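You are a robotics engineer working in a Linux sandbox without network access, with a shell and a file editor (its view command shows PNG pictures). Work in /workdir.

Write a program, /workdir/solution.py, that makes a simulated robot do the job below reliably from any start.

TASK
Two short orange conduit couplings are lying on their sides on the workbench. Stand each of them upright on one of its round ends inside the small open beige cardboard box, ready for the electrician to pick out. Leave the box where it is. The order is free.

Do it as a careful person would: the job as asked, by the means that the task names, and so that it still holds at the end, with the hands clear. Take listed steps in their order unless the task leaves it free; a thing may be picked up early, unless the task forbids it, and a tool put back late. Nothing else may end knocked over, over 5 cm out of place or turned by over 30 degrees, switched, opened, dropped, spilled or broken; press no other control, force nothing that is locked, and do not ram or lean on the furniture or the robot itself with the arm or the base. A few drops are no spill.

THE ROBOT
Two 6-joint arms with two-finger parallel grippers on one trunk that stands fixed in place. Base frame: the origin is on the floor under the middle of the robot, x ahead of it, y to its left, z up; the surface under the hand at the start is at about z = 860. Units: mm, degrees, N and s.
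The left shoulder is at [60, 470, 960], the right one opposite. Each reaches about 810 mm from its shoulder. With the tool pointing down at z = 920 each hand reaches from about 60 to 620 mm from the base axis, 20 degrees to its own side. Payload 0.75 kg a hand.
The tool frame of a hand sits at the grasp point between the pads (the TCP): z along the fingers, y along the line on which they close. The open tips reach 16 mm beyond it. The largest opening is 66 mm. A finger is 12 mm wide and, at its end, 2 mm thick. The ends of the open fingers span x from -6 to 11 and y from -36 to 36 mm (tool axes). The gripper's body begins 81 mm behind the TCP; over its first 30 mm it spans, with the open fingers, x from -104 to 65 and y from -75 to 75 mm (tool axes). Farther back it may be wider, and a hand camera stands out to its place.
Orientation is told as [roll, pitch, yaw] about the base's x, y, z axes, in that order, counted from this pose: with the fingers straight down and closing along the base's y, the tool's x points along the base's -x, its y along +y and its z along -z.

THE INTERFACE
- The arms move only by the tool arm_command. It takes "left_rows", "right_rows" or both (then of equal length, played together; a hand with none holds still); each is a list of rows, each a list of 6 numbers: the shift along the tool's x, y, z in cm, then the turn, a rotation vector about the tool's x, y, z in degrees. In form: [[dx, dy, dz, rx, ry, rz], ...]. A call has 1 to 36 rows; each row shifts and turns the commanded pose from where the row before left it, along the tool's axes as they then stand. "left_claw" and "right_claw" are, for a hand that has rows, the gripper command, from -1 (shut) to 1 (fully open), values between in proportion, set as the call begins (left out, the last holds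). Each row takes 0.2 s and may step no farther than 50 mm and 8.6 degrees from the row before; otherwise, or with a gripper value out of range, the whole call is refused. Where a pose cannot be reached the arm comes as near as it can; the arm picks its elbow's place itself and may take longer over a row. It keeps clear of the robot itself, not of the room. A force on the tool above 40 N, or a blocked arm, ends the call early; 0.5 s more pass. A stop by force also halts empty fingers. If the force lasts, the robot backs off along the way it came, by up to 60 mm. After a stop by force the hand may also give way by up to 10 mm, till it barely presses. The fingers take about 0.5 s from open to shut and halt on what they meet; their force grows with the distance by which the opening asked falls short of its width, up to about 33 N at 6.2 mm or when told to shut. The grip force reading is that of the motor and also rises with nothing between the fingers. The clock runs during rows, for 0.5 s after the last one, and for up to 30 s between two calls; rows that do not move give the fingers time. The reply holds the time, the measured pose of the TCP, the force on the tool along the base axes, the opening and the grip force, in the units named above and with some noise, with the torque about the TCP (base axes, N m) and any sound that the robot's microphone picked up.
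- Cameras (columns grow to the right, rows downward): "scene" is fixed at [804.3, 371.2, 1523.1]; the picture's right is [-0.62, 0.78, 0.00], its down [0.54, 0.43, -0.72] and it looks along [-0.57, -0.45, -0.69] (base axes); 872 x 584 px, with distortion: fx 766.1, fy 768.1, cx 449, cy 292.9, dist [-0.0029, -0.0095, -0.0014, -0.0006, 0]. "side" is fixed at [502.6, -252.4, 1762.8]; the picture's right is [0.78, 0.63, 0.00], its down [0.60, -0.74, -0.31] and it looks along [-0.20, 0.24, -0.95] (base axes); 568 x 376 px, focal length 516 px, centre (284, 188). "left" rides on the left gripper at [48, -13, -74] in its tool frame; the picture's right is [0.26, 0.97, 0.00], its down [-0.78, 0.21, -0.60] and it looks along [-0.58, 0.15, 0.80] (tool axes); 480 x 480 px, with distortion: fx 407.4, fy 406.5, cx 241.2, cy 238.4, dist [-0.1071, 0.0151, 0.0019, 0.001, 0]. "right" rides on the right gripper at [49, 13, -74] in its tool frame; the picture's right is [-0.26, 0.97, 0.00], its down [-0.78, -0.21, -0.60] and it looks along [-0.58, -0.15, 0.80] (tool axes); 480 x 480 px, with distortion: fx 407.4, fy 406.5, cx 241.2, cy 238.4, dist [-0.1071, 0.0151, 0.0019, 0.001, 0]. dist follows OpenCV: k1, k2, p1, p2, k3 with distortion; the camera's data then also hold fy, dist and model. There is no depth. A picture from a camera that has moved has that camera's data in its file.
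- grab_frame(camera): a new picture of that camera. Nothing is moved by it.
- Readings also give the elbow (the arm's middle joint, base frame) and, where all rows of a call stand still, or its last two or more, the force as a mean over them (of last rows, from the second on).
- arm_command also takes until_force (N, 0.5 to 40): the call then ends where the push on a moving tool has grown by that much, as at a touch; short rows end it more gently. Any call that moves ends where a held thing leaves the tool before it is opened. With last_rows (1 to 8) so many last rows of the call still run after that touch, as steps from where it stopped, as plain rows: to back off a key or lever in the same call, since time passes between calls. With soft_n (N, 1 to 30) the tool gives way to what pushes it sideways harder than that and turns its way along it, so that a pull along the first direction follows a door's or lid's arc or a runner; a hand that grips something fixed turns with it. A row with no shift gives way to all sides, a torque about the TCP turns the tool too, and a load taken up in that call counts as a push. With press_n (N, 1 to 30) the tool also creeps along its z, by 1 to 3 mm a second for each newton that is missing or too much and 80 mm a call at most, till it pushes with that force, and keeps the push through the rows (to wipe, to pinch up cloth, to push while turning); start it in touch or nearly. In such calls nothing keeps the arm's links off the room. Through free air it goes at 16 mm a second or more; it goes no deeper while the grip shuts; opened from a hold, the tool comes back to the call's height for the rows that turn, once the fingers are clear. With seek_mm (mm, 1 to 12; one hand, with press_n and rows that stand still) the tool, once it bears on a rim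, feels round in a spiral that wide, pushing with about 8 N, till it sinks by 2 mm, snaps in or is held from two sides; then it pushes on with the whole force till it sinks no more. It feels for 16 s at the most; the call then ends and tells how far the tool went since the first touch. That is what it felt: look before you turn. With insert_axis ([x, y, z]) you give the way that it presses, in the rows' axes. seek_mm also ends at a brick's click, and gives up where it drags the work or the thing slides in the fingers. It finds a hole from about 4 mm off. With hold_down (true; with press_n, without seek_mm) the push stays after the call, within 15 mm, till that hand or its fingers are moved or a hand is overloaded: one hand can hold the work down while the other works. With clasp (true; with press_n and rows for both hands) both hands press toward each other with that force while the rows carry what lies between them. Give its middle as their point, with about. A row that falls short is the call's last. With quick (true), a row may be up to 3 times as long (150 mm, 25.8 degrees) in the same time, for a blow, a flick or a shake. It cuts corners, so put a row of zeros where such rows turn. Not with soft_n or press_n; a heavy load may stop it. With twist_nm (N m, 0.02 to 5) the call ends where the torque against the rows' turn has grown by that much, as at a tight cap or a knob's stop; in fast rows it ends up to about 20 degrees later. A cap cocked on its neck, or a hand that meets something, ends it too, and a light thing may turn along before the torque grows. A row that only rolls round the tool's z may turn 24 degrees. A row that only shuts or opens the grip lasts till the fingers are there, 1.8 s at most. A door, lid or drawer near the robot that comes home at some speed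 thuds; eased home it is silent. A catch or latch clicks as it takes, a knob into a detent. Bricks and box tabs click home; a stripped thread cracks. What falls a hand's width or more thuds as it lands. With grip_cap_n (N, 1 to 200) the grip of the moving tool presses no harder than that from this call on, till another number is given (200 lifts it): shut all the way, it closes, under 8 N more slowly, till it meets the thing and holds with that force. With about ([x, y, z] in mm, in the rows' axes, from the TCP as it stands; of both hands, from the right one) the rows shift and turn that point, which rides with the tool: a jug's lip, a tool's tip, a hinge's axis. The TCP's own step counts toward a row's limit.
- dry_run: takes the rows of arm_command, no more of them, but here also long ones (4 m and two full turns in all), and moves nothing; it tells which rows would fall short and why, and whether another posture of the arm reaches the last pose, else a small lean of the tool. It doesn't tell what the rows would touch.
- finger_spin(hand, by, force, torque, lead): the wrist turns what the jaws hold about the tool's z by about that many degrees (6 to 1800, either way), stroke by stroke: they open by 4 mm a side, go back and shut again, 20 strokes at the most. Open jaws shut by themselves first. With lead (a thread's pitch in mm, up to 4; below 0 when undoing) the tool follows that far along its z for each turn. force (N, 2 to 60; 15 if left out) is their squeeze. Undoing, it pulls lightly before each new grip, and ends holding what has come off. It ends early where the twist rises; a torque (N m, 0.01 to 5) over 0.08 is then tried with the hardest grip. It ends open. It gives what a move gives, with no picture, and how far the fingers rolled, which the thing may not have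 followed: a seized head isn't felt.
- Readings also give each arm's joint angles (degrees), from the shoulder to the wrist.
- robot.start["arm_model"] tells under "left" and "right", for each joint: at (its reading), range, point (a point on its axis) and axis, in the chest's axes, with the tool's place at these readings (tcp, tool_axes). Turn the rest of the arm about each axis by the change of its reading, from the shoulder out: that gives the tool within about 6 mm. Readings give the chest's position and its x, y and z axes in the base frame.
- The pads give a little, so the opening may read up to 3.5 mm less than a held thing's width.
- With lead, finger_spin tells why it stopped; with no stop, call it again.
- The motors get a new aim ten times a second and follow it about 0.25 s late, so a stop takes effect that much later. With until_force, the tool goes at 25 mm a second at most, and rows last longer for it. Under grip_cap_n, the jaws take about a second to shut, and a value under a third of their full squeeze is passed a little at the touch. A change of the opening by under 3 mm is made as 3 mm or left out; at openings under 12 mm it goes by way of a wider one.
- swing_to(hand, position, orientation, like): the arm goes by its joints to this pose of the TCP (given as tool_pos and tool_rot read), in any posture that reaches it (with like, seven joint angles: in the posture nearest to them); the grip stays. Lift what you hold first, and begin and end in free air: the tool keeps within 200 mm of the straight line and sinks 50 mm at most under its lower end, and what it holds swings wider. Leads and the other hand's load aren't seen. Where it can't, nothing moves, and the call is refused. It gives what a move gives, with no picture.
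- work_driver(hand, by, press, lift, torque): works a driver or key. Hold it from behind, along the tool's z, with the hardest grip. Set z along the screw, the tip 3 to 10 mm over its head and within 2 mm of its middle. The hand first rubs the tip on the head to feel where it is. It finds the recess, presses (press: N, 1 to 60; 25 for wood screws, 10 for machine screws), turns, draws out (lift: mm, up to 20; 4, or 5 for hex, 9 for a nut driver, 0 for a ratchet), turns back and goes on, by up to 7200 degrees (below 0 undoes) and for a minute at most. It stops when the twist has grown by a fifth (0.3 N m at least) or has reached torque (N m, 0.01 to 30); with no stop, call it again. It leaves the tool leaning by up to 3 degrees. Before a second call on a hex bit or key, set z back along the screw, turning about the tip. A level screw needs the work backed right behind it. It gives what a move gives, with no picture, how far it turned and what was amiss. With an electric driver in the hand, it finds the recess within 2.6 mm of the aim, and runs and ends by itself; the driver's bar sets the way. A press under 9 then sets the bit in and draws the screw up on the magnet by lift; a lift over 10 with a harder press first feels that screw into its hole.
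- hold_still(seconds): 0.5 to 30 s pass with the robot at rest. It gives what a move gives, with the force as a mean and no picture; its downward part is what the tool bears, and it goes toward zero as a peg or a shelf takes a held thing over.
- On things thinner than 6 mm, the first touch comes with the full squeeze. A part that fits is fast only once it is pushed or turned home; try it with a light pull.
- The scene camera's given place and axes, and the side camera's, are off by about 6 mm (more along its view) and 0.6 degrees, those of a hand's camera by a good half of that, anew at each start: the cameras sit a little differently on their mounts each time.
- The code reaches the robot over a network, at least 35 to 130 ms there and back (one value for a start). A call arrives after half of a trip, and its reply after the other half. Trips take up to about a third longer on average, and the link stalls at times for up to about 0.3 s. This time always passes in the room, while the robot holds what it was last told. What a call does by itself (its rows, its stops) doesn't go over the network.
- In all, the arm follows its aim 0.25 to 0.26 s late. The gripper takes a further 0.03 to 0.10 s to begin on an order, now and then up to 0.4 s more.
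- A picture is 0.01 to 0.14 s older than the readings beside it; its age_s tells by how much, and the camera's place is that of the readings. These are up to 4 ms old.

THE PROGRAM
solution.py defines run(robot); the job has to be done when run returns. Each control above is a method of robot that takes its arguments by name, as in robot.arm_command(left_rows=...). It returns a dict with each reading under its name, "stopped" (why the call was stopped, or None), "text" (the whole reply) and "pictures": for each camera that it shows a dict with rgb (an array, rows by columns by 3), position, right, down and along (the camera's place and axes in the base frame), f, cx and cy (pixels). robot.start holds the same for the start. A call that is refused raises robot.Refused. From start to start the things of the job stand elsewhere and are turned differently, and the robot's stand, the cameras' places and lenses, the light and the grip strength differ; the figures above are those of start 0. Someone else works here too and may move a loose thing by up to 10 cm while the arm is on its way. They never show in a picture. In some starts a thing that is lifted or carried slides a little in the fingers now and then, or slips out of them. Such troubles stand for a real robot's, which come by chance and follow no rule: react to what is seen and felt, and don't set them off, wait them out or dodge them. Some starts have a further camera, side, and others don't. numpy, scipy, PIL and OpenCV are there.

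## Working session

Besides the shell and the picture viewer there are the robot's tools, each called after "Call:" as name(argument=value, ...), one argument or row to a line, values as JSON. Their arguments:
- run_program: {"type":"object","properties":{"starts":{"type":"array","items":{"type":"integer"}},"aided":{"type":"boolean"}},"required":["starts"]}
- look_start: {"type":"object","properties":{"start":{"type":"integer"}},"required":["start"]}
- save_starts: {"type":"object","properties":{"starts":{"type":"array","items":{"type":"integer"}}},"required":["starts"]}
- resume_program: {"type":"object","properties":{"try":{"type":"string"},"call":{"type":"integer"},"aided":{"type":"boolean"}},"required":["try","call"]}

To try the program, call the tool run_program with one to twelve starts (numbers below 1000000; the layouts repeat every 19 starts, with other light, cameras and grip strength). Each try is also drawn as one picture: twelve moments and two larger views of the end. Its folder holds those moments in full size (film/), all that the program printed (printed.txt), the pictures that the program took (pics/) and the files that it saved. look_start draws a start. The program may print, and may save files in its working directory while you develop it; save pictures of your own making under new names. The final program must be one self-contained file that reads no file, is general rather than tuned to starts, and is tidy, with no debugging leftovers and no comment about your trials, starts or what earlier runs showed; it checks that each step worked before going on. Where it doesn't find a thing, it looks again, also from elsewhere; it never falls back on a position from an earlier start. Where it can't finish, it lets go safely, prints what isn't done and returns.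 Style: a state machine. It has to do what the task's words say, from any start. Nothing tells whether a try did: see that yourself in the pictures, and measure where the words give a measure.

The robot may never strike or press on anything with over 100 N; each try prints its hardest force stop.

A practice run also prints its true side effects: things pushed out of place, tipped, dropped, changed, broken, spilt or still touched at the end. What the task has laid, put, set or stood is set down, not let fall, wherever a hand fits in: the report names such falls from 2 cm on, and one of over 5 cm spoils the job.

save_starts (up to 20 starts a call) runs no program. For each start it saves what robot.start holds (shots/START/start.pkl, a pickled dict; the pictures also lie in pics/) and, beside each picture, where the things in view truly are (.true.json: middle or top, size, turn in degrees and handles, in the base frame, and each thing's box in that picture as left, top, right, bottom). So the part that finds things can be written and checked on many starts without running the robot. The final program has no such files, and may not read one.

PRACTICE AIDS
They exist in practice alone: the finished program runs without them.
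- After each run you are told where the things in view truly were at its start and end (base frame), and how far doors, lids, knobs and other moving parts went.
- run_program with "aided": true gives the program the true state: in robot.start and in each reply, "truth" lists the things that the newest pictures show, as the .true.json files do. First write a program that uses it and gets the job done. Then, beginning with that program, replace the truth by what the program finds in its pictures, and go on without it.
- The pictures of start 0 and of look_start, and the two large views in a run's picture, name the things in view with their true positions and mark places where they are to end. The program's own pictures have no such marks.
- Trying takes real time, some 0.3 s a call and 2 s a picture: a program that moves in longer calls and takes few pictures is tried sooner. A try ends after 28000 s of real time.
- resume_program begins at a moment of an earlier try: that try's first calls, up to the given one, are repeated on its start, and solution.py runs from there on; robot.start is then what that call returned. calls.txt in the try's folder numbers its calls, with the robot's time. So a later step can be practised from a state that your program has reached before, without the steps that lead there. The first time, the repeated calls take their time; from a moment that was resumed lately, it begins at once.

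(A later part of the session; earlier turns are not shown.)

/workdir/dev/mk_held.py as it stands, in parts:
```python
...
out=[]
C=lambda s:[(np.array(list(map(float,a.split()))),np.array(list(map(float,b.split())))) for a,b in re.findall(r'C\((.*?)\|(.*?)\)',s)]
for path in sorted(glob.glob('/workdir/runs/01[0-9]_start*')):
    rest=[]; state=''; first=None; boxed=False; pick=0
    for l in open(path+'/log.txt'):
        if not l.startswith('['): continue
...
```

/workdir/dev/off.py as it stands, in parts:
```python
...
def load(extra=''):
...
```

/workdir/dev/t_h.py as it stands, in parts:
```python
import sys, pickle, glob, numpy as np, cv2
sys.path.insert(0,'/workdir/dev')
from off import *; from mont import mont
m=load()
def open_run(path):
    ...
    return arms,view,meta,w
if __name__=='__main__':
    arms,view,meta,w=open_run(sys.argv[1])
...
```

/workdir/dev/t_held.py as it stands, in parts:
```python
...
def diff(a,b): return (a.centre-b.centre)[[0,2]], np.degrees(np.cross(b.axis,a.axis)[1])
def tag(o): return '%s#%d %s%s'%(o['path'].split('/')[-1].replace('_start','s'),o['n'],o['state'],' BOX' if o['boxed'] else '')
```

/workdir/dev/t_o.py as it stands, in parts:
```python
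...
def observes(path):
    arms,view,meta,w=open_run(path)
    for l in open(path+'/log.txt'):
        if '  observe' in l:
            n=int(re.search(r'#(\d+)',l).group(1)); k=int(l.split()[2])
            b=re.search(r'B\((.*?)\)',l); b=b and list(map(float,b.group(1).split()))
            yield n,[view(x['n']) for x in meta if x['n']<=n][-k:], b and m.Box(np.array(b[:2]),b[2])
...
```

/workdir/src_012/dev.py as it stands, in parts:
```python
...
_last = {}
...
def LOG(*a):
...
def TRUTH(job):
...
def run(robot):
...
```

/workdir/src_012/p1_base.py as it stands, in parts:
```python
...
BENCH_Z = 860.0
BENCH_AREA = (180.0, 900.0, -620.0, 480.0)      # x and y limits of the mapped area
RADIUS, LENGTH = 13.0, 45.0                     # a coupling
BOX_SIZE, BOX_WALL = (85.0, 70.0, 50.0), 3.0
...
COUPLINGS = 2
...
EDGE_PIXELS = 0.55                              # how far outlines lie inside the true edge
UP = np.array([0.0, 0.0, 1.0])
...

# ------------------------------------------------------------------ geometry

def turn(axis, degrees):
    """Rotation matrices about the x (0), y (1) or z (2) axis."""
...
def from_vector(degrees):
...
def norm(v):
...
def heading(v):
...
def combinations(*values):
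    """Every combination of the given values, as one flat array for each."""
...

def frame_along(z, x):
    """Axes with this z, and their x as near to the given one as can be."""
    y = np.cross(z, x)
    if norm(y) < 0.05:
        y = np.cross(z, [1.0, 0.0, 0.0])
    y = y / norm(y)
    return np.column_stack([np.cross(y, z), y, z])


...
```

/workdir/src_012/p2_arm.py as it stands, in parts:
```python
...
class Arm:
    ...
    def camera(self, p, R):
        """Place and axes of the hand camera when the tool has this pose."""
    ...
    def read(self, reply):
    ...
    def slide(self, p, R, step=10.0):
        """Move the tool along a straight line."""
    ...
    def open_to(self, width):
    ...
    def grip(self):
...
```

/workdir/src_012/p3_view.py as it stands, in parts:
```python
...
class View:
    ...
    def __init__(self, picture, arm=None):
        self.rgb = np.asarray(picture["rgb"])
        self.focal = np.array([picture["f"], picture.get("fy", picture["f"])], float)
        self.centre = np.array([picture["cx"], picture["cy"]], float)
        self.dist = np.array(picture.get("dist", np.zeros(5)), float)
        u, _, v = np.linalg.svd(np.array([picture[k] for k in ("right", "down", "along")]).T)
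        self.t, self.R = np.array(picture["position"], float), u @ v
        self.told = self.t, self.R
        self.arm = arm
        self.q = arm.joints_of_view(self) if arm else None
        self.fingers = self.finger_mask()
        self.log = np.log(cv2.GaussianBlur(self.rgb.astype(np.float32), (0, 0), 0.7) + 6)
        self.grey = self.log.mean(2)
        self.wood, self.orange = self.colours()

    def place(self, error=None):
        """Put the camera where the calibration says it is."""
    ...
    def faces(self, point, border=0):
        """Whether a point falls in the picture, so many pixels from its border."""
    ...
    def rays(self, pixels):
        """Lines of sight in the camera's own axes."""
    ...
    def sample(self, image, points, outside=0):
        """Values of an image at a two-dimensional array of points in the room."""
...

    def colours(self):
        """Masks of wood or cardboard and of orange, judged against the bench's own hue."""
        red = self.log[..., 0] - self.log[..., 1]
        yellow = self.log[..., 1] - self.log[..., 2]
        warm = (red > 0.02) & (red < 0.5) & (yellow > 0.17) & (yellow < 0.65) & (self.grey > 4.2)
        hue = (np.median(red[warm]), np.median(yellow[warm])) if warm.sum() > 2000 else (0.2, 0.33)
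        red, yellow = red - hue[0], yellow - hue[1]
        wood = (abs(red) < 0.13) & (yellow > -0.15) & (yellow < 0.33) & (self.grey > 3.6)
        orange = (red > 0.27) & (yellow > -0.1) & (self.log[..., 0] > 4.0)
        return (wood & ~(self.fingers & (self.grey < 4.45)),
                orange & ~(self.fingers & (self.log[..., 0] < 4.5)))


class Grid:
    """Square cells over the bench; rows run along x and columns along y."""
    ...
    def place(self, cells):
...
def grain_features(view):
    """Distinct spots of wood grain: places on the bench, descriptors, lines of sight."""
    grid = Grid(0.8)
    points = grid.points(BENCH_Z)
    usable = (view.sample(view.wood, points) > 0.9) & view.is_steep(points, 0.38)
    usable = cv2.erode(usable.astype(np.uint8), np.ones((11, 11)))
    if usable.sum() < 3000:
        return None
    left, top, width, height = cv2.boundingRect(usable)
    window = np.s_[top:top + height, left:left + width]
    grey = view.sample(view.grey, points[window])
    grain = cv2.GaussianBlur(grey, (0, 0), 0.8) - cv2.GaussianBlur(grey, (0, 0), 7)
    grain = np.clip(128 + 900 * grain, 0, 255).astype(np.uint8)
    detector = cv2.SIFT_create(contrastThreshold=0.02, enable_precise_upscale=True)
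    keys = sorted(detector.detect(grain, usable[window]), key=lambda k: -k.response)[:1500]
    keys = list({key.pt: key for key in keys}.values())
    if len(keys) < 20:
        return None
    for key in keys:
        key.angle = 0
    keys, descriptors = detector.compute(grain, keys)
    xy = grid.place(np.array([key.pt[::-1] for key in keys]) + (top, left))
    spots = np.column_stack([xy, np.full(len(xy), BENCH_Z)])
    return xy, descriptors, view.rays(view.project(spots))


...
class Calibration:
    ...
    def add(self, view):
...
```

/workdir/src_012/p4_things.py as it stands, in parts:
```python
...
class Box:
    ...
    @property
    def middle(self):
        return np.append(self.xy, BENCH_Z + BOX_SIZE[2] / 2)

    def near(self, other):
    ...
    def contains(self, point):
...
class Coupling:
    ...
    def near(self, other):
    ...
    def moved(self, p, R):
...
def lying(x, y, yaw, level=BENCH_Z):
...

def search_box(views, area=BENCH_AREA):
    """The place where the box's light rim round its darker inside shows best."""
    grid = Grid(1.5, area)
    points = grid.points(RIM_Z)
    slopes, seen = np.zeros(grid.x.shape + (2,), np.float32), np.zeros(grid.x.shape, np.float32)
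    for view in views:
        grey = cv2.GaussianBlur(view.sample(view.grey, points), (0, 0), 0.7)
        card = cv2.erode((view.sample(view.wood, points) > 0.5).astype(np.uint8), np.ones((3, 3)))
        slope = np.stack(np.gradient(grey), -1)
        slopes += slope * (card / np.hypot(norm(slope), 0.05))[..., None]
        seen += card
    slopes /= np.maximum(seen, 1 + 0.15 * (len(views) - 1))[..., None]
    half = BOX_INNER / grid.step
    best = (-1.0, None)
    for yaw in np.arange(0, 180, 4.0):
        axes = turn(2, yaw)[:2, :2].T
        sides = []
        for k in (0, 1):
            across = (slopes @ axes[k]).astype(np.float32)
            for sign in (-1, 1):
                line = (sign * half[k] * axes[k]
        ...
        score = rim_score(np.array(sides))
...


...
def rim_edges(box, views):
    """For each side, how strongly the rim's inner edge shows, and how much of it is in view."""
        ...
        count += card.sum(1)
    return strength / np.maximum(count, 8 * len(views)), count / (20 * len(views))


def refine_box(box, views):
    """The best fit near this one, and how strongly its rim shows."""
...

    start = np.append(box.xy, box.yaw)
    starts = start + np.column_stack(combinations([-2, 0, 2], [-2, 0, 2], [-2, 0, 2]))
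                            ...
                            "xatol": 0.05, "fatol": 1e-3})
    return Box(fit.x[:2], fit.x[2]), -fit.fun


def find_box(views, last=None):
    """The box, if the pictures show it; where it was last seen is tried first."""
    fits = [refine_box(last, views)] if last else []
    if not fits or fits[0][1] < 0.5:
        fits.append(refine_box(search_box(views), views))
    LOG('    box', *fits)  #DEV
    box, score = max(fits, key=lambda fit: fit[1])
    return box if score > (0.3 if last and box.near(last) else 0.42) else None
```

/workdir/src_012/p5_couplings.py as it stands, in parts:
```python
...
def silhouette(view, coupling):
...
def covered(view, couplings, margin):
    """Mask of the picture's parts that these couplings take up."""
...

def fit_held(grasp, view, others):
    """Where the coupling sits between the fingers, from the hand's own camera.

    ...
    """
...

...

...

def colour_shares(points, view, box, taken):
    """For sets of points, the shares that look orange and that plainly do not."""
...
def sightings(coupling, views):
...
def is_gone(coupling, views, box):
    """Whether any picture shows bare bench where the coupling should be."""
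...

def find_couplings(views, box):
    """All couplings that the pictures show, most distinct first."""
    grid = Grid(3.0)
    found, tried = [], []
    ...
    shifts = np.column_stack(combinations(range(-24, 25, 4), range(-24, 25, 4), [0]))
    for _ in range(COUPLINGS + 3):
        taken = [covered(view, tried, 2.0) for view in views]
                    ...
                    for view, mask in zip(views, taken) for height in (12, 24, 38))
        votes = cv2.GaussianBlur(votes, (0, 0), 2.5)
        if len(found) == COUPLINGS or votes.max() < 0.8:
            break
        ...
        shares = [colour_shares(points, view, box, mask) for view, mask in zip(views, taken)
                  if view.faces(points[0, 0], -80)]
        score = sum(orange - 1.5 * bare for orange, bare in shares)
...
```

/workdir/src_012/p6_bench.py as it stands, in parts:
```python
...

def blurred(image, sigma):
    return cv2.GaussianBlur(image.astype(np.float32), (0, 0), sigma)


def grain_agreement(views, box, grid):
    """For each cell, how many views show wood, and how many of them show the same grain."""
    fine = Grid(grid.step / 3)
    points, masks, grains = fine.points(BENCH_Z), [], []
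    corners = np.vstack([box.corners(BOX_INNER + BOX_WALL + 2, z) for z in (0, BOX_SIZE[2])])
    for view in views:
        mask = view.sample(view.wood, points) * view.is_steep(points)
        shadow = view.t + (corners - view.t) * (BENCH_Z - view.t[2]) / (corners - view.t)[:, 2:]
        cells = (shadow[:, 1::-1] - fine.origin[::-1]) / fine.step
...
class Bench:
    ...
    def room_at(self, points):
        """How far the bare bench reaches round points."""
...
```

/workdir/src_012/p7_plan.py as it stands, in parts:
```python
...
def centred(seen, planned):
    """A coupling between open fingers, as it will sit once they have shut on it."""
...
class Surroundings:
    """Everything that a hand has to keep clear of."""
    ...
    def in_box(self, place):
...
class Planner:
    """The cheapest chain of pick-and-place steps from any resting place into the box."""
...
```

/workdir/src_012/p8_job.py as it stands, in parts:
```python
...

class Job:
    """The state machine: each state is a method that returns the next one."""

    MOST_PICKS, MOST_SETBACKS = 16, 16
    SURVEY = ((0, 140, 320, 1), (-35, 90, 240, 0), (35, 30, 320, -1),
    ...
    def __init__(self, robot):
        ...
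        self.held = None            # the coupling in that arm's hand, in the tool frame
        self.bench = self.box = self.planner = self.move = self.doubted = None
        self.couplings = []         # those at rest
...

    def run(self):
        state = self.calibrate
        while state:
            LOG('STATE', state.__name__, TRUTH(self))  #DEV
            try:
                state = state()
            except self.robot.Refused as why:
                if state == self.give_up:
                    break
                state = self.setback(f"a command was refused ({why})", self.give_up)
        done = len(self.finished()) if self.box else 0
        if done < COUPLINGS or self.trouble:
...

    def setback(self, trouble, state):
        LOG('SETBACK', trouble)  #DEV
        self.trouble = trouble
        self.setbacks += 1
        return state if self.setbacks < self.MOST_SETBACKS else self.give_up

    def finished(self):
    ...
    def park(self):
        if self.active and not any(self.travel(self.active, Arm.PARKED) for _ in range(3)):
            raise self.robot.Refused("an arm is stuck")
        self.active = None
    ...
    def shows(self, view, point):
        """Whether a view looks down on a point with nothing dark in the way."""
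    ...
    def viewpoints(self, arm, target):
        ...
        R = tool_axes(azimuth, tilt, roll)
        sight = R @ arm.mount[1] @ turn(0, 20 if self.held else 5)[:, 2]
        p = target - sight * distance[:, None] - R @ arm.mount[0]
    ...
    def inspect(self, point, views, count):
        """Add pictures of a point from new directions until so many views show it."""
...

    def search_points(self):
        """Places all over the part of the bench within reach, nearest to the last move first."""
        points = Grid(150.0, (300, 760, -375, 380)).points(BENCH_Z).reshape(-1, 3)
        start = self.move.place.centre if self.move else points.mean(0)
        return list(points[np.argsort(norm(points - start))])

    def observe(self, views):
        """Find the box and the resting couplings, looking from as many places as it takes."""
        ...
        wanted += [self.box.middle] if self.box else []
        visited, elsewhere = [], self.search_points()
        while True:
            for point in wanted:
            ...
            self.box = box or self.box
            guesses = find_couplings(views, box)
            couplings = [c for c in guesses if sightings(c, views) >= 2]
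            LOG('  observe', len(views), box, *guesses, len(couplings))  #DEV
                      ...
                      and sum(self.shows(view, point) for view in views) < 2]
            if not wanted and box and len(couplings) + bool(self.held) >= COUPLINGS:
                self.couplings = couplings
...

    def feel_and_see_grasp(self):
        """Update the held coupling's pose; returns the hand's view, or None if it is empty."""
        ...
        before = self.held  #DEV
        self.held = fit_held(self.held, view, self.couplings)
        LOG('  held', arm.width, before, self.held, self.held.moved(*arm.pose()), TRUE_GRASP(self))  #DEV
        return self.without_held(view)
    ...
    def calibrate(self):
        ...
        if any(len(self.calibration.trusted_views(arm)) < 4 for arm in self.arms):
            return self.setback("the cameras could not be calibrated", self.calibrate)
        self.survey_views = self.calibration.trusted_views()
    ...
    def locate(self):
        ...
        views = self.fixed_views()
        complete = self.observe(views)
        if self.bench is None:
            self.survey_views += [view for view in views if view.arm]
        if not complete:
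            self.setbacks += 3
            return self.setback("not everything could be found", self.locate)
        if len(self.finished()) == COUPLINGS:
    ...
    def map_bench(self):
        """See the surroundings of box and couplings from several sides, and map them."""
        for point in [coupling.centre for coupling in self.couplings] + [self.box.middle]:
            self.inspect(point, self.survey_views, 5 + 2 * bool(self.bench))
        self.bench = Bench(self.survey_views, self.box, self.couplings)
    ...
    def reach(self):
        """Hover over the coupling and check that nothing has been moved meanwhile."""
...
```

```bash
cd /workdir && python3 - <<'E'
p='src/p5_couplings.py'
s=open(p).read()
old=s[s.index("def fit_held("):s.index("def colour_shares(")]
new='''def edge_contrast(view, redness, coupling, band):
    """How much redder the picture is just inside a coupling's outline than just outside."""
    polygon = silhouette(view, coupling)
    edges = np.roll(polygon, -1, 0) - polygon
    ends = np.cumsum(norm(edges))
    along = np.linspace(0, ends[-1], 80, endpoint=False)
    k = np.searchsorted(ends, along, side="right")
    ways = edges[k] / norm(edges[k])[:, None]
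    pixels = polygon[k] + edges[k] + ways * (along - ends[k])[:, None]
    offsets = (np.array([-band, band]) - EDGE_PIXELS)[:, None, None] * ways[:, ::-1] * [1, -1]
    inside, outside = cv2.remap(redness, (pixels + offsets).astype(np.float32), None,
                                cv2.INTER_LINEAR)
    return np.mean((inside - outside) / np.hypot(inside - outside, 0.2))


def fit_held(grasp, view):
    """Where the coupling now sits between the fingers, from the hand's own camera."""
    sight = (grasp.centre - view.arm.mount[0]) * [1, 0, 1]
    axes = frame_along(sight / norm(sight), [1.0, 0.0, 0.0])
    spread = np.array([5, 1.5, 4, 2, 7, 2])     # likely shifts and turns
    pose = view.arm.pose(view.q)

    def slid(x):
        shift, swing = np.split(x * spread, 2)
        return Coupling(grasp.centre + axes @ shift, from_vector(swing) @ grasp.axis)

    def cost(x):
        return (0.06 * np.log1p(x ** 2).sum()
                - edge_contrast(view, redness, slid(x).moved(*pose), band))

    starts = np.column_stack(combinations(np.arange(-3, 3.1, 0.5), [0], [-1.5, 0, 1.5], [0],
                                          range(-4, 5), [0]))
    for band in (10, 4, 2):
        redness = blurred(view.log[..., 0] - view.log[..., 1], band / 3)
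        fit = descend(cost, min(starts, key=cost), 0.4)
        starts = [fit.x, np.zeros(6)]
    LOG('    grasp', fit.x * spread, -fit.fun)  #DEV
    return centred(slid(fit.x), grasp)


'''
s=s.replace(old,new)
open(p,'w').write(s)
p='src/p8_job.py'
s=open(p).read()
s=s.replace("fit_held(self.held, view, self.couplings)","fit_held(self.held, view)")
open(p,'w').write(s)
p='src/p6_bench.py'
s=open(p).read()
s=s.replace('''def blurred(image, sigma):
    return cv2.GaussianBlur(image.astype(np.float32), (0, 0), sigma)


''','')
open(p,'w').write(s)
p='src/p1_base.py'
s=open(p).read()
s=s.replace('''def frame_along(''','''def blurred(image, sigma):
    return cv2.GaussianBlur(image.astype(np.float32), (0, 0), sigma)


def descend(cost, start, step):
    """The least cost near a start, by the simplex method."""
    simplex = np.vstack([start, start + step * np.eye(len(start))])
    return minimize(cost, start, method="Nelder-Mead",
                    options={"initial_simplex": simplex, "xatol": step / 15, "fatol": 1e-3})


def frame_along(''',1)
s=s.replace("# ------------------------------------------------------------------ geometry","# -------------------------------------------------------------------- helpers")
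open(p,'w').write(s)
p='src/p4_things.py'
s=open(p).read()
old=s[s.index("    start = np.append(box.xy, box.yaw)"):s.index("    return Box(fit.x[:2]")]
s=s.replace(old,'''    offsets = np.column_stack(combinations([-2, 0, 2], [-2, 0, 2], [-2, 0, 2]))
    fit = descend(cost, min(np.append(box.xy, box.yaw) + offsets, key=cost), 1.0)
''')
s=s.replace("np.maximum(count, 8 * len(views))","np.maximum(count, 8 * min(len(views), 4))")
s=s.replace("cv2.GaussianBlur(view.sample(view.grey, points), (0, 0), 0.7)","blurred(view.sample(view.grey, points), 0.7)")
open(p,'w').write(s)
p='src/p3_view.py'
s=open(p).read()
s=s.replace("np.log(cv2.GaussianBlur(self.rgb.astype(np.float32), (0, 0), 0.7) + 6)","np.log(blurred(self.rgb, 0.7) + 6)")
s=s.replace("cv2.GaussianBlur(grey, (0, 0), 0.8) - cv2.GaussianBlur(grey, (0, 0), 7)","blurred(grey, 0.8) - blurred(grey, 7)")
open(p,'w').write(s)
p='src/p5_couplings.py'
s=open(p).read()
s=s.replace("cv2.GaussianBlur(votes, (0, 0), 2.5)","blurred(votes, 2.5)")
open(p,'w').write(s)
E
./build.sh
grep -v "settle \|  fit" runs/012_start502/log.txt | awk -F'[#\\]]' '($2>=66 && $2<=77)' | grep "box\|STATE\|observe\|gone" | cut -c1-170
cat > dev/t_box.py <<'E'
# all quick checks (reach / aim): score at the true place, at displaced places, best false one nearby
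import sys,re,time,glob; sys.path.insert(0,'/workdir/dev')
from t_h import *
m.LOG=lambda *a:None
def C(s): return [m.Coupling(np.array(list(map(float,a.split()))),np.array(list(map(float,b.split())))) for a,b in re.findall(r'C\((.*?)\|(.*?)\)',s)]
def checks(path):
    arms,view,meta,w=open_run(path); state=''; box=held=None; cs=[]
    for l in open(path+'/log.txt'):
        if not l.startswith('['): continue
        n=int(re.search(r'#(\d+)',l).group(1))
        if 'STATE' in l: state=l.split()[2]; fresh=True
        if '  observe' in l:
            b=re.search(r'B\((.*?)\)',l); cs=C(l)
            if b: b=list(map(float,b.group(1).split())); box=m.Box(np.array(b[:2]),b[2])
        if '  held' in l: held=C(l)[-1]; held.axis/=np.linalg.norm(held.axis)
        if '    box' in l and state in('reach','aim') and fresh:
            fresh=False; vs=[view(x['n']) for x in meta if x['n']<=n][-2:]
            if state=='aim':
                for v in vs:
                    h=m.covered(v,[held],5.); v.orange&=~h; v.wood&=~h
            yield '%s#%d %s'%(path.split('/')[-1].replace('_start','s'),n,state),vs,box
if __name__=='__main__':
    rows=[]
    for path in sorted(glob.glob('runs/01[12]_start*'))[int(sys.argv[1])::2]:
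        for tag,vs,box in checks(path):
            s,c=m.rim_edges(box,vs); b,sc=m.refine_box(box,vs)
            x,y=box.xy; f,fs=m.refine_box(m.search_box(vs,(x-190,x+190,y-190,y+190)),vs)
            ghosts=[]
            for ang in range(0,360,60):
              for r in (12,30,70):
                g=m.Box(box.xy+r*m.turn(2,ang+17)[:2,0],box.yaw+r%7*3); gs,gc=m.rim_edges(g,vs); gb,gsc=m.refine_box(g,vs)
                ghosts.append((r,gs.mean(),gc.min(),gc.mean(),gsc,g.near(gb),box.near(gb)))
            rows.append(dict(tag=tag,s=s,c=c,sc=sc,near=box.near(b),fs=fs,fnear=box.near(f),ghosts=ghosts))
    pickle.dump(rows,open('/tmp/box%s.pkl'%sys.argv[1],'wb'))
E
time (OMP_NUM_THREADS=1 python3 dev/t_box.py 0 & OMP_NUM_THREADS=1 python3 dev/t_box.py 1; wait)
python3 - <<'E'
import pickle,numpy as np
np.set_printoptions(precision=2,suppress=True,linewidth=200)
R=pickle.load(open('/tmp/box0.pkl','rb'))+pickle.load(open('/tmp/box1.pkl','rb')); print(len(R))
print('true',np.percentile([r['sc'] for r in R if r['near']],[0,5,10,25,50]),'not near',sum(not r['near'] for r in R))
print('false local best',np.sort([r['fs'] for r in R if not r['fnear']])[-8:])
for r in R:
    if r['sc']<0.36 or not r['near']: print(r['tag'],r['s'],r['c'],round(r['sc'],2),r['near'],round(r['fs'],2),r['fnear'])
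G=np.array([g for r in R for g in r['ghosts']],float)
for rad in (12,30,70):
    g=G[G[:,0]==rad]; print(rad,'stay-near score',np.percentile(g[g[:,5]>0,4],[50,90,99,100]),'hidden',np.mean(g[:,2]<.25))
E
```

```text
[126#67]     box (B(348.4 -147.3 121.5) 0.46) (B(627.3 -140.0 87.6) 0.39)
186
true [0.   0.24 0.43 0.59 0.69] not near 4
false local best [0.4  0.43 0.43 0.45 0.45 0.46 0.49 0.54]
011s1003#105 reach [-0.04  0.13  0.01  0.02] [0.02 0.06 0.01 0.01] 0.11 True 0.19 False
011s129#80 reach [0.   0.16 0.03 0.55] [0.   0.07 0.01 0.25] 0.23 True 0.26 False
011s131#88 aim [0.31 0.   0.06 0.  ] [0.23 0.   0.03 0.  ] 0.14 True 0.31 False
011s131#135 reach [0. 0. 0. 0.] [0. 0. 0. 0.] 0.0 True 0.15 False
011s131#147 aim [0.   0.23 0.06 0.07] [0.   0.12 0.03 0.05] 0.14 True 0.18 False
011s20015#72 aim [ 0.02  0.   -0.08  0.  ] [0.05 0.   0.09 0.  ] 0.14 False 0.43 False
011s20015#150 reach [ 0.07  0.26 -0.03  0.62] [0.5  0.86 0.99 0.65] 0.24 True 0.26 False
011s20015#160 reach [ 0.11  0.28 -0.03  0.64] [0.5  0.88 0.96 0.63] 0.27 True 0.35 False
012s268#49 reach [0.36 0.   0.25 0.  ] [0.3  0.   0.47 0.  ] 0.19 True 0.23 False
012s268#62 aim [0.   0.91 0.19 0.06] [0.   0.38 0.15 0.03] 0.31 True 0.33 False
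012s346#96 reach [0.   0.1  0.05 0.03] [0.   0.04 0.02 0.05] 0.09 True 0.14 False
012s424#107 reach [0.45 0.   0.   0.16] [0.25 0.   0.   0.12] 0.16 True 0.23 False
012s424#125 aim [0.   0.12 0.42 0.  ] [0.   0.07 0.2  0.  ] 0.16 True 0.23 False
012s502#67 aim [0.08 0.15 0.   0.03] [0.15 0.06 0.   0.03] 0.46 False 0.46 False
012s502#98 aim [0.1  0.22 0.   0.04] [0.15 0.09 0.   0.03] 0.32 False 0.45 False
012s502#186 reach [0.   0.94 0.16 0.29] [0.   0.5  0.09 0.13] 0.35 True 0.35 True
011s1008#44 reach [0.11 0.67 0.1  0.06] [0.17 0.42 0.5  0.07] 0.33 False 0.14 False
012s229#135 reach [0.29 0.   0.   0.85] [0.12 0.   0.   0.36] 0.34 True 0.17 False
012s229#145 reach [0.19 0.   0.   0.32] [0.08 0.   0.   0.13] 0.33 True 0.18 False
12 stay-near score [0.15 0.23 0.3  0.37] hidden 0.5618279569892473
30 stay-near score [0.05 0.15 0.3  0.38] hidden 0.6317204301075269
70 stay-near score [0.04 0.13 0.23 0.3 ] hidden 0.53584229390681
real	3m13.570s
user	5m38.898s
sys	0m1.611s
```

```bash
cd /workdir && cat > /tmp/e5.py <<'E'
import sys,re,time,glob; sys.path.insert(0,'/workdir/dev')
from t_o import *
from t_map2 import survey_views
m.LOG=lambda *a:None
for path in sorted(glob.glob('runs/01[012]_start*'))[int(sys.argv[1])::2]:
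    out=[]
    for n,views,box in observes(path):
        if box: out.append(round(100*m.refine_box(box,views)[1]))
    arms,view,meta,w=open_run(path); box=m.Box(*w['box'])
    n=int([re.search(r'#(\d+)',l).group(1) for l in open(path+'/log.txt') if 'STATE locate' in l][0])
    vs=[view(x['n']) for x in meta if x['n']<=n]
    aim=[]; boxed=False; st=''
    for l in open(path+'/log.txt'):
        if '  place' in l: boxed=' box[' in l
        if 'STATE' in l: st=l.split()[2]
        if '    box' in l and st=='aim' and boxed: aim.append(round(100*float(re.search(r'\) ([-\d.]+)\)',l).group(1))))
    print(path[5:],'survey',round(100*m.refine_box(box,vs)[1]),'observe min',sorted(out)[:3],'aim',sorted(aim)[:2])
E
(OMP_NUM_THREADS=1 python3 /tmp/e5.py 0 > /tmp/a.txt & OMP_NUM_THREADS=1 python3 /tmp/e5.py 1 > /tmp/b.txt; wait); cat /tmp/a.txt /tmp/b.txt | sed 's/_start/s/; s/observe min/obs/' | paste - - 
```

```text
010s0 survey 69 obs [67, 74, 77] aim [51, 82]	010s11 survey 68 obs [76, 81, 82] aim [54, 59]
010s13 survey 63 obs [78, 78, 81] aim [75, 82]	010s3 survey 72 obs [65, 70, 76] aim [63, 73]
010s6 survey 67 obs [82, 84, 85] aim [84, 89]	010s8 survey 65 obs [72, 75, 76] aim [62, 71]
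011s1003 survey 63 obs [69, 75, 75] aim [59, 68]	011s116 survey 72 obs [70, 71, 72] aim [57, 66]
011s129 survey 68 obs [75, 76, 76] aim [69, 73]	011s131 survey 69 obs [70, 78, 80] aim [64, 67]
011s20015 survey 62 obs [71, 71, 71] aim [68, 82]	012s190 survey 69 obs [70, 70, 83] aim [78, 83]
012s268 survey 70 obs [74, 74, 77] aim [54, 84]	012s346 survey 72 obs [81, 81, 81] aim [81, 88]
012s424 survey 65 obs [73, 76, 77] aim [50, 69]	012s502 survey 60 obs [65, 65, 72] aim [68, 80]
012s580 survey 74 obs [79, 80, 82] aim [69, 76]	010s1 survey 76 obs [82, 82, 84] aim [68, 87]
010s12 survey 59 obs [71, 73, 73] aim [60, 78]	010s2 survey 67 obs [47, 47, 48] aim []
010s4 survey 73 obs [75, 77, 77] aim [76, 81]	010s7 survey 61 obs [74, 76, 77] aim [53, 78]
010s9 survey 72 obs [70, 77, 80] aim [50, 64]	011s1008 survey 70 obs [68, 72, 74] aim [55, 66]
011s128 survey 73 obs [60, 74, 75] aim [79, 79]	011s130 survey 65 obs [74, 74, 74] aim [68, 82]
011s132 survey 71 obs [81, 86, 86] aim [65, 73]	011s31111 survey 65 obs [72, 77, 80] aim [69, 85]
012s229 survey 74 obs [75, 75, 76] aim [77, 79]	012s307 survey 67 obs [72, 73, 80] aim [68, 75]
012s385 survey 76 obs [79, 80, 81] aim [70, 83]	012s463 survey 62 obs [67, 70, 71] aim [65, 73]
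012s541 survey 74 obs [76, 83, 84] aim [48, 71]	012s619 survey 67 obs [77, 78, 83] aim [70, 78]
```

```bash
cd /workdir && python3 - <<'E'
def sub(p,*pairs):
    s=open(p).read()
    for a,b in pairs:
        assert s.count(a)==1,(p,a,s.count(a))
        s=s.replace(a,b)
    open(p,'w').write(s)
sub('src/p1_base.py',('''RADIUS, LENGTH''','''WORK_AREA = (180.0, 800.0, -560.0, 480.0)       # and of the part that the hands can reach
RADIUS, LENGTH'''))
s=open('src/p4_things.py').read()
sub('src/p4_things.py',('def search_box(views, area=BENCH_AREA):','def search_box(views):'),('Grid(1.5, area)','Grid(1.5, WORK_AREA)'),
(s[s.index('def find_box('):],'''def find_box(views, last=None):
    """The box, if the pictures show it; less proof is needed where it was last seen."""
    def belief(fit):
        return fit[1] + 0.15 * bool(last and last.near(fit[0]))

    fits = [refine_box(last, views)] if last else []
    if not fits or belief(fits[0]) < 0.65:
        fits.append(refine_box(search_box(views), views))
    LOG('    box', *fits)  #DEV
    best = max(fits, key=belief)
    return best[0] if belief(best) > 0.52 else None


'''))
sub('src/p5_couplings.py',('''def find_couplings(views, box):
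    """All couplings that the pictures show, most distinct first."""
    grid = Grid(3.0)''','''def find_couplings(views, box, count=COUPLINGS):
    """Up to so many couplings that the pictures show, most distinct first."""
    grid = Grid(3.0, WORK_AREA)'''),('range(COUPLINGS + 3)','range(count + 3)'),('len(found) == COUPLINGS','len(found) == count'))
sub('src/p3_view.py',('''    def colours(self):''','''    def window(self, hidden):
        """The line of sight, in the camera's axes, farthest from the fingers and a hidden part."""
        room = ndimage.distance_transform_edt(np.pad(~(self.fingers | hidden), 1))[1:-1, 1:-1]
        ray = self.rays(np.unravel_index(room.argmax(), room.shape)[::-1])[0]
        return ray / norm(ray)

    def colours(self):'''))
sub('src/p8_job.py',
('''        self.bench = self.box''','''        self.window = None          # the way its camera sees past that coupling
        self.bench = self.box'''),
('''turn(0, 20 if self.held else 5)[:, 2]''','''(self.window if self.held else turn(0, 5)[:, 2])'''),
('''        LOG('  held',''','''        self.window = view.window(covered(view, [self.held.moved(*arm.pose())], 5.0))
        LOG('  held','''),
('''            guesses = find_couplings(views, box)
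''','''            guesses = find_couplings(views, box, count)
'''),
('''        visited, elsewhere = [], self.search_points()
''','''        visited, elsewhere = [], list(Grid(150.0, (300, 760, -375, 380)).points(BENCH_Z).reshape(-1, 3))
        count = COUPLINGS - bool(self.held)
'''),
('len(couplings) + bool(self.held) >= COUPLINGS','len(couplings) == count'),
('''    def search_points(self):
        """Places all over the part of the bench within reach, nearest to the last move first."""
        points = Grid(150.0, (300, 760, -375, 380)).points(BENCH_Z).reshape(-1, 3)
        start = self.move.place.centre if self.move else points.mean(0)
        return list(points[np.argsort(norm(points - start))])

''',''),
)
E
grep -n "def observe" -A48 src/p8_job.py | head -5
```

```text
158:    def observe(self, views):
159-        """Find the box and the resting couplings, looking from as many places as it takes."""
160-        wanted = [coupling.centre for coupling in self.couplings]
161-        wanted += [self.box.middle] if self.box else []
162-        visited, elsewhere = [], list(Grid(150.0, (300, 760, -375, 380)).points(BENCH_Z).reshape(-1, 3))
```

```bash
cd /workdir && cat > dev/sub.py <<'E'
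def sub(p,*pairs):
    p='/workdir/src/'+p; s=open(p).read()
    for a,b in pairs:
        if isinstance(a,tuple): a=s[s.index(a[0]):s.index(a[1],s.index(a[0]))]
        assert s.count(a)==1,(p,a,s.count(a))
        s=s.replace(a,b)
    open(p,'w').write(s)
E
python3 - <<'E'
import sys; sys.path.insert(0,'dev'); from sub import sub
sub('p8_job.py',
(('    def observe(self','    def feel_and_see_grasp'),'''    def search_points(self):
        """Places all over the part of the bench within reach."""
        points = Grid(120.0, (290, 780, -400, 400)).points(BENCH_Z).reshape(-1, 3)
        return list(points[self.bench.room_at(points) > 0] if self.bench else points)

    def observe(self, views):
        """Find the box and the resting couplings, looking from as many places as it takes."""
        def unshown(point):
            return sum(self.shows(view, point) for view in views) < 2

        def apart(point, others):
            return all(norm(point - other) > 25 for other in others)

        count = COUPLINGS - bool(self.held)
        wanted = expected = [thing.centre for thing in self.couplings + [self.box] if thing]
        visited, elsewhere = [], self.search_points()
        while len(views) < self.MOST_VIEWS:
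            for point in wanted:
                self.inspect(point, views, 2)
            visited += wanted
            box = find_box(views, self.box)
            self.box = box or self.box
            guesses = find_couplings(views, box, count)
            self.couplings = [c for c in guesses if sightings(c, views) >= 2]
            LOG('  observe', len(views), box, *guesses, len(self.couplings))  #DEV
            found = [thing.centre for thing in guesses + [box] if thing]
            wanted = [point for point in found if apart(point, visited) and unshown(point)]
            if wanted:
                continue
            if box and len(self.couplings) == count:
                return True
            missed = [point for point in expected if apart(point, found)] or [BENCH_MIDDLE]
            elsewhere = sorted(filter(unshown, elsewhere), key=lambda p: norm(p - missed).min())
            if not elsewhere:
                break
            wanted = [elsewhere.pop(0)]
        self.doubted = None
        return False

    def unmoved(self, views):
        """Whether these pictures still show everything where it was last seen."""
        box = find_box(views, self.box)
        excused = (rim_edges(self.box, views)[1].min() < 0.5 / len(views)
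                   and not self.box.contains(self.move.place.centre))
        moved = (not (self.box.near(box) if box else excused)
                 or any(is_gone(coupling, views, self.box) for coupling in self.couplings))
        if moved and self.doubted:      # a doubt that a closer look has dispelled counts only once
            box, couplings = self.doubted
            moved = not (box.near(self.box) and len(couplings) == len(self.couplings)
                         and all(any(a.near(b) for b in couplings) for a in self.couplings))
            LOG('  doubt', moved)  #DEV
        self.doubted = (self.box, list(self.couplings)) if moved else None
        return not moved

'''),
('MOST_PICKS, MOST_SETBACKS = 16, 16','MOST_PICKS, MOST_SETBACKS, MOST_VIEWS = 18, 20, 30'),
(('    def run(self):','        done = len'),'''    def run(self):
        state = self.calibrate
        while state:
            LOG('STATE', state.__name__, TRUTH(self))  #DEV
            try:
                state = INJECT(self, state)  #DEV
                state = state()
            except (self.robot.Refused, Stuck) as why:
                self.trouble = f"an arm could not be moved ({why})"
                state = None if state == self.give_up else self.give_up
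'''),
('''    def setback(self, trouble, state):
''','''    def setback(self, trouble, state, weight=1):
        """Note what went wrong; go on with a state unless too much has gone wrong."""
'''),
('self.setbacks += 1\n','self.setbacks += weight\n'),
('raise self.robot.Refused("an arm is stuck")','raise Stuck("it is held back")'),
('class Job:','''class Stuck(Exception):
    """An arm cannot be brought out of the way."""


class Job:'''),
('''            self.setbacks += 3
            return self.setback("not everything could be found", self.locate)''','''            return self.setback("not everything could be found", self.locate, 5)'''),
('''        self.setbacks += 3
        return self.setback("no safe way to a coupling was found", self.map_bench)''','''        return self.setback("no safe way to a coupling was found", self.map_bench, 5)'''),
('"the cameras could not be calibrated", self.calibrate)','"the cameras could not be calibrated", self.calibrate, 5)'),
('''            self.observe(views)
            self.planner = Planner(self.arms, Surroundings(self.bench, self.box, self.couplings))
            return self.setback("things were moved", self.carry)''','''            complete = self.observe(views)
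            self.planner = Planner(self.arms, Surroundings(self.bench, self.box, self.couplings))
            return self.setback("things were moved", self.carry, 1 if complete else 5)'''),
('''[coupling.centre for coupling in self.couplings] + [self.box.middle]:
            self.inspect(point, self''','''[thing.centre for thing in self.couplings + [self.box]]:
            self.inspect(point, self'''),
)
sub('p4_things.py',('    def middle(self):','    def centre(self):'))
sub('p1_base.py',('RADIUS, LENGTH =','BENCH_MIDDLE = np.array([490.0, -40.0, BENCH_Z])\nRADIUS, LENGTH ='))
sub('p5_couplings.py',('if view.faces(points[0, 0], -80)]','if view.faces(places.mean(0) + BENCH_Z * UP, -150)]'))
E
grep -n "\.middle" src/*.py
cat >> src/dev.py <<'E'
MODE = None
def INJECT(job, state):
    if not MODE: return state
    st = _last.setdefault('inj', dict(rng=np.random.default_rng(int(abs(sum(job.robot.start['left_tool_pos'])) * 10)), done=set()))
    rng, done, name = st['rng'], st['done'], state.__name__
    def offset(p, room, others):
        for _ in range(500):
            d = turn(2, rng.uniform(0, 360))[:, 0] * rng.uniform(12, 100)
            if job.bench.room_at((p + d)[None])[0] > room and all(norm((p + d - o)[:2]) > 95 for o in others): return d
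        return np.zeros(3)
    if 'stale' in MODE and name == 'choose' and 'c' not in done:
        done.add('c')
        job.couplings = [lying(*(c.centre + offset(c.centre, 35, [job.box.centre]))[:2], heading(c.axis) + rng.uniform(-20, 20)) for c in job.couplings]
        LOG('INJECT stale couplings', *job.couplings)
    if 'stale' in MODE and name == 'carry' and 'b' not in done and job.planner.around.in_box(job.planner.place(job.active, job.held).place):
        done.add('b'); job.box = Box(job.box.xy + offset(job.box.centre, 40, [c.centre for c in job.couplings])[:2], job.box.yaw + rng.uniform(-15, 15))
        job.planner = Planner(job.arms, Surroundings(job.bench, job.box, job.couplings)); LOG('INJECT stale box', job.box)
    if 'drop' in MODE and name == 'aim' and 'd' not in done and job.box.contains(job.move.place.centre) == ('box' in MODE) and ('second' not in MODE or job.finished()):
        done.add('d'); arm = job.active
        if 'box' in MODE:
            p, R = arm.pose(); c = job.held.moved(p, R).centre; T = from_vector(R[:, 1] * (30 if R[2, 0] * 1 < 0 else -30))
            arm.slide(c + T @ (p - c) + 5 * UP, T @ R)
        arm.open_to(50); arm.grip(); LOG('INJECT drop', TRUTH(job))
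    return state
E
sed -i "s/^MODE = .*/MODE = 'stale'/" src/dev.py; ./build.sh; sed -i 's/SETBACK\\|/SETBACK\\|INJECT\\|/' dev/sb.sh; cat dev/sb.sh
```

```text
for d in runs/$1_start*; do echo "== $d: $(grep -c '  pick' $d/log.txt) picks"; grep "SETBACK\|INJECT\|STOP\|REFUSED\|SOUND\|blocked\|CRASH\|doubt" $d/log.txt | cut -c1-130; done
```

Call:
run_program(
  starts=[639,678,717,756,795],
  aided=true,
)

```text
start 639: the program ran to its end; ended at 380 s after 218 calls; force stops 0; side effects: none; picture: runs/013_start639/film.png
truly, at the start (base frame, mm): conduit coupling middle [602.0, 52.0, 873.0], turned 98.0 degrees; small open box middle [429.0, 198.0, 885.0], turned 115.0 degrees; conduit coupling middle [591.0, 237.0, 873.0], turned 158.0 degrees; battery charger plug middle [425.0, -538.0, 1020.0], turned -180.0 degrees; battery charger cord middle [448.0, -492.0, 894.0]; battery charger middle [500.0, -340.0, 889.0], turned -180.0 degrees
truly, at the end (base frame, mm): conduit coupling middle [435.0, 187.0, 886.0], turned 53.0 degrees; small open box middle [429.0, 198.0, 885.0], turned 115.0 degrees; conduit coupling middle [420.0, 219.0, 886.0], turned -162.0 degrees; battery charger plug middle [425.0, -538.0, 1020.0], turned -180.0 degrees; battery charger cord middle [448.0, -492.0, 894.0]; battery charger middle [500.0, -340.0, 889.0], turned -180.0 degrees
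truly, parts that move: cordless drill direction switch turns from 0 (shut) to 40 (open) degrees: 0 at the start, 0 to 0 on the way, 0 at the end; cordless drill chuck turns from 0 (shut) to 360 (open) degrees: 0 at the start, 0 to 0 on the way, 0 at the end; cordless drill trigger slides from 0 (shut) to 7 (open) mm: -0 at the start, -0 to -0 on the way, -0 at the end; impact driver direction switch turns from 0 (shut) to 40 (open) degrees: 0 at the start, 0 to 0 on the way, 0 at the end; brad nailer trigger slides from 0 (shut) to 7 (open) mm: -0 at the start, -0 to -0 on the way, -0 at the end; nailer safety nose slides from 0 (shut) to 6 (open) mm: -0 at the start, -0 to -0 on the way, -0 at the end
Both couplings stand upright in the box.

start 678: the program ran to its end; ended at 513 s after 265 calls; force stops 0; side effects: none; picture: runs/013_start678/film.png
truly, at the start (base frame, mm): conduit coupling middle [485.0, 73.0, 873.0], turned -177.0 degrees; small open box middle [363.0, 135.0, 885.0], turned -90.0 degrees; conduit coupling middle [505.0, 230.0, 873.0], turned -133.0 degrees; battery charger plug middle [375.0, -538.0, 1020.0], turned -180.0 degrees; battery charger cord middle [398.0, -492.0, 894.0]; battery charger middle [450.0, -340.0, 889.0], turned -180.0 degrees
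truly, at the end (base frame, mm): conduit coupling middle [457.0, 117.0, 883.0], turned -29.0 degrees; small open box middle [363.0, 135.0, 885.0], turned -90.0 degrees; conduit coupling middle [505.0, 230.0, 873.0], turned -133.0 degrees; battery charger plug middle [375.0, -538.0, 1020.0], turned -180.0 degrees; battery charger cord middle [398.0, -492.0, 894.0]; battery charger middle [450.0, -340.0, 889.0], turned -180.0 degrees; battery pack middle [574.0, -235.0, 891.0], turned 0.0 degrees
truly, parts that move: cordless drill direction switch turns from 0 (shut) to 40 (open) degrees: 0 at the start, 0 to 0 on the way, 0 at the end; cordless drill trigger slides from 0 (shut) to 7 (open) mm: -0 at the start, -0 to -0 on the way, -0 at the end; cordless drill chuck turns from 0 (shut) to 360 (open) degrees: 0 at the start, 0 to 0 on the way, 0 at the end; pack one charge check button slides from 0 (shut) to 4 (open) mm: -0 at the start, -0 to -0 on the way, -0 at the end; brad nailer trigger slides from 0 (shut) to 7 (open) mm: -0 at the start, -0 to -0 on the way, -0 at the end; nailer safety nose slides from 0 (shut) to 6 (open) mm: -0 at the start, -0 to -0 on the way, -0 at the end; pack three charge check button slides from 0 (shut) to 4 (open) mm: -0 at the start, -0 to -0 on the way, -0 at the end; impact driver direction switch turns from 0 (shut) to 40 (open) degrees: 0 at the start, 0 to 0 on the way, 0 at the end
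Not done: 0 of 2 couplings stand in the box; things were moved.

start 717: the program ran to its end; ended at 294 s after 159 calls; force stops 0; side effects: none; picture: runs/013_start717/film.png
truly, at the start (base frame, mm): conduit coupling middle [383.0, -112.0, 873.0], turned -37.0 degrees; small open box middle [425.0, -18.0, 885.0], turned -168.0 degrees; conduit coupling middle [516.0, 157.0, 873.0], turned -153.0 degrees; battery charger middle [500.0, -340.0, 889.0], turned -180.0 degrees; cordless drill direction switch middle [620.0, -25.0, 896.0], turned to 0.0 degrees (shut 0.0, open 40.0); cordless drill middle [627.0, -124.0, 891.0], turned 0.0 degrees; battery pack middle [624.0, -235.0, 891.0], turned 0.0 degrees
truly, at the end (base frame, mm): conduit coupling middle [440.0, -6.0, 886.0], turned -54.0 degrees; small open box middle [425.0, -18.0, 885.0], turned -168.0 degrees; conduit coupling middle [411.0, -20.0, 886.0], turned -62.0 degrees; battery charger plug middle [425.0, -538.0, 1020.0], turned -180.0 degrees; battery charger cord middle [448.0, -492.0, 894.0]; battery charger middle [500.0, -340.0, 889.0], turned -180.0 degrees
truly, parts that move: cordless drill direction switch turns from 0 (shut) to 40 (open) degrees: 0 at the start, 0 to 0 on the way, 0 at the end; cordless drill trigger slides from 0 (shut) to 7 (open) mm: -0 at the start, -0 to -0 on the way, -0 at the end; cordless drill chuck turns from 0 (shut) to 360 (open) degrees: 0 at the start, 0 to 0 on the way, 0 at the end; brad nailer trigger slides from 0 (shut) to 7 (open) mm: -0 at the start, -0 to -0 on the way, -0 at the end; nailer safety nose slides from 0 (shut) to 6 (open) mm: -0 at the start, -0 to -0 on the way, -0 at the end; impact driver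 direction switch turns from 0 (shut) to 40 (open) degrees: 0 at the start, 0 to 0 on the way, 0 at the end
Both couplings stand upright in the box.

start 756: the program ran to its end; ended at 351 s after 201 calls; force stops 0; side effects: none; picture: runs/013_start756/film.png
truly, at the start (base frame, mm): conduit coupling middle [423.0, -62.0, 873.0], turned -76.0 degrees; small open box middle [380.0, 158.0, 885.0], turned 108.0 degrees; conduit coupling middle [584.0, 182.0, 873.0], turned 133.0 degrees; cordless drill direction switch middle [570.0, -25.0, 896.0], turned to 0.0 degrees (shut 0.0, open 40.0); cordless drill middle [577.0, -124.0, 891.0], turned 0.0 degrees; battery charger middle [450.0, -340.0, 889.0], turned -180.0 degrees; cordless drill trigger middle [608.0, -120.0, 891.0], slid to -0.0 (shut 0.0, open 7.0); battery pack middle [574.0, -235.0, 891.0], turned 0.0 degrees; cordless drill chuck middle [665.0, -70.0, 891.0], turned to 0.0 degrees (shut 0.0, open 360.0)
truly, at the end (base frame, mm): conduit coupling middle [375.0, 172.0, 886.0], turned 132.0 degrees; small open box middle [380.0, 158.0, 885.0], turned 109.0 degrees; conduit coupling middle [388.0, 134.0, 886.0], turned -26.0 degrees; battery charger plug middle [375.0, -538.0, 1020.0], turned -180.0 degrees; battery charger cord middle [398.0, -492.0, 894.0]; battery charger middle [450.0, -340.0, 889.0], turned -180.0 degrees; battery pack middle [574.0, -235.0, 891.0], turned 0.0 degrees
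truly, parts that move: cordless drill direction switch turns from 0 (shut) to 40 (open) degrees: 0 at the start, 0 to 0 on the way, 0 at the end; cordless drill trigger slides from 0 (shut) to 7 (open) mm: -0 at the start, -0 to -0 on the way, -0 at the end; cordless drill chuck turns from 0 (shut) to 360 (open) degrees: 0 at the start, 0 to 0 on the way, 0 at the end; brad nailer trigger slides from 0 (shut) to 7 (open) mm: -0 at the start, -0 to -0 on the way, -0 at the end; nailer safety nose slides from 0 (shut) to 6 (open) mm: -0 at the start, -0 to -0 on the way, -0 at the end; impact driver trigger slides from 0 (shut) to 7 (open) mm: -0 at the start, -0 to -0 on the way, -0 at the end; impact driver direction switch turns from 0 (shut) to 40 (open) degrees: 0 at the start, 0 to 0 on the way, 0 at the end
Both couplings stand upright in the box.

start 795: the program ran to its end; ended at 403 s after 256 calls; force stops 0; side effects: none; picture: runs/013_start795/film.png
truly, at the start (base frame, mm): conduit coupling middle [329.0, -82.0, 873.0], turned -25.0 degrees; small open box middle [433.0, 87.0, 885.0], turned 130.0 degrees; conduit coupling middle [566.0, -19.0, 873.0], turned 164.0 degrees; cordless drill direction switch middle [520.0, -125.0, 896.0], turned to 0.0 degrees (shut 0.0, open 40.0); cordless drill middle [527.0, -224.0, 891.0], turned 0.0 degrees; cordless drill trigger middle [558.0, -220.0, 891.0], slid to -0.0 (shut 0.0, open 7.0); battery pack middle [524.0, -335.0, 891.0], turned 0.0 degrees; cordless drill chuck middle [615.0, -170.0, 891.0], turned to 0.0 degrees (shut 0.0, open 360.0); battery charger middle [400.0, -440.0, 889.0], turned -180.0 degrees
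truly, at the end (base frame, mm): conduit coupling middle [429.0, 109.0, 886.0], turned -48.0 degrees; small open box middle [445.0, 95.0, 885.0], turned 137.0 degrees; conduit coupling middle [458.0, 83.0, 886.0], turned -38.0 degrees; battery charger middle [400.0, -440.0, 889.0], turned -180.0 degrees; battery charger cord middle [348.0, -592.0, 894.0]; battery pack middle [524.0, -335.0, 891.0], turned 0.0 degrees; cordless drill middle [527.0, -224.0, 891.0], turned 0.0 degrees; cordless drill trigger middle [558.0, -220.0, 891.0], slid to -0.0 (shut 0.0, open 7.0); cordless drill direction switch middle [520.0, -125.0, 896.0], turned to 0.0 degrees (shut 0.0, open 40.0); brad nailer middle [650.0, -469.0, 891.0], turned 0.0 degrees
truly, parts that move: cordless drill direction switch turns from 0 (shut) to 40 (open) degrees: 0 at the start, 0 to 0 on the way, 0 at the end; cordless drill trigger slides from 0 (shut) to 7 (open) mm: -0 at the start, -0 to -0 on the way, -0 at the end; cordless drill chuck turns from 0 (shut) to 360 (open) degrees: 0 at the start, 0 to 0 on the way, 0 at the end; impact driver direction switch turns from 0 (shut) to 40 (open) degrees: 0 at the start, 0 to 0 on the way, 0 at the end; pack one charge check button slides from 0 (shut) to 4 (open) mm: -0 at the start, -0 to -0 on the way, -0 at the end; brad nailer trigger slides from 0 (shut) to 7 (open) mm: -0 at the start, -0 to -0 on the way, -0 at the end; impact driver trigger slides from 0 (shut) to 7 (open) mm: -0 at the start, -0 to -0 on the way, -0 at the end; nailer safety nose slides from 0 (shut) to 6 (open) mm: -0 at the start, -0 to -0 on the way, -0 at the end
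Both couplings stand upright in the box.
```

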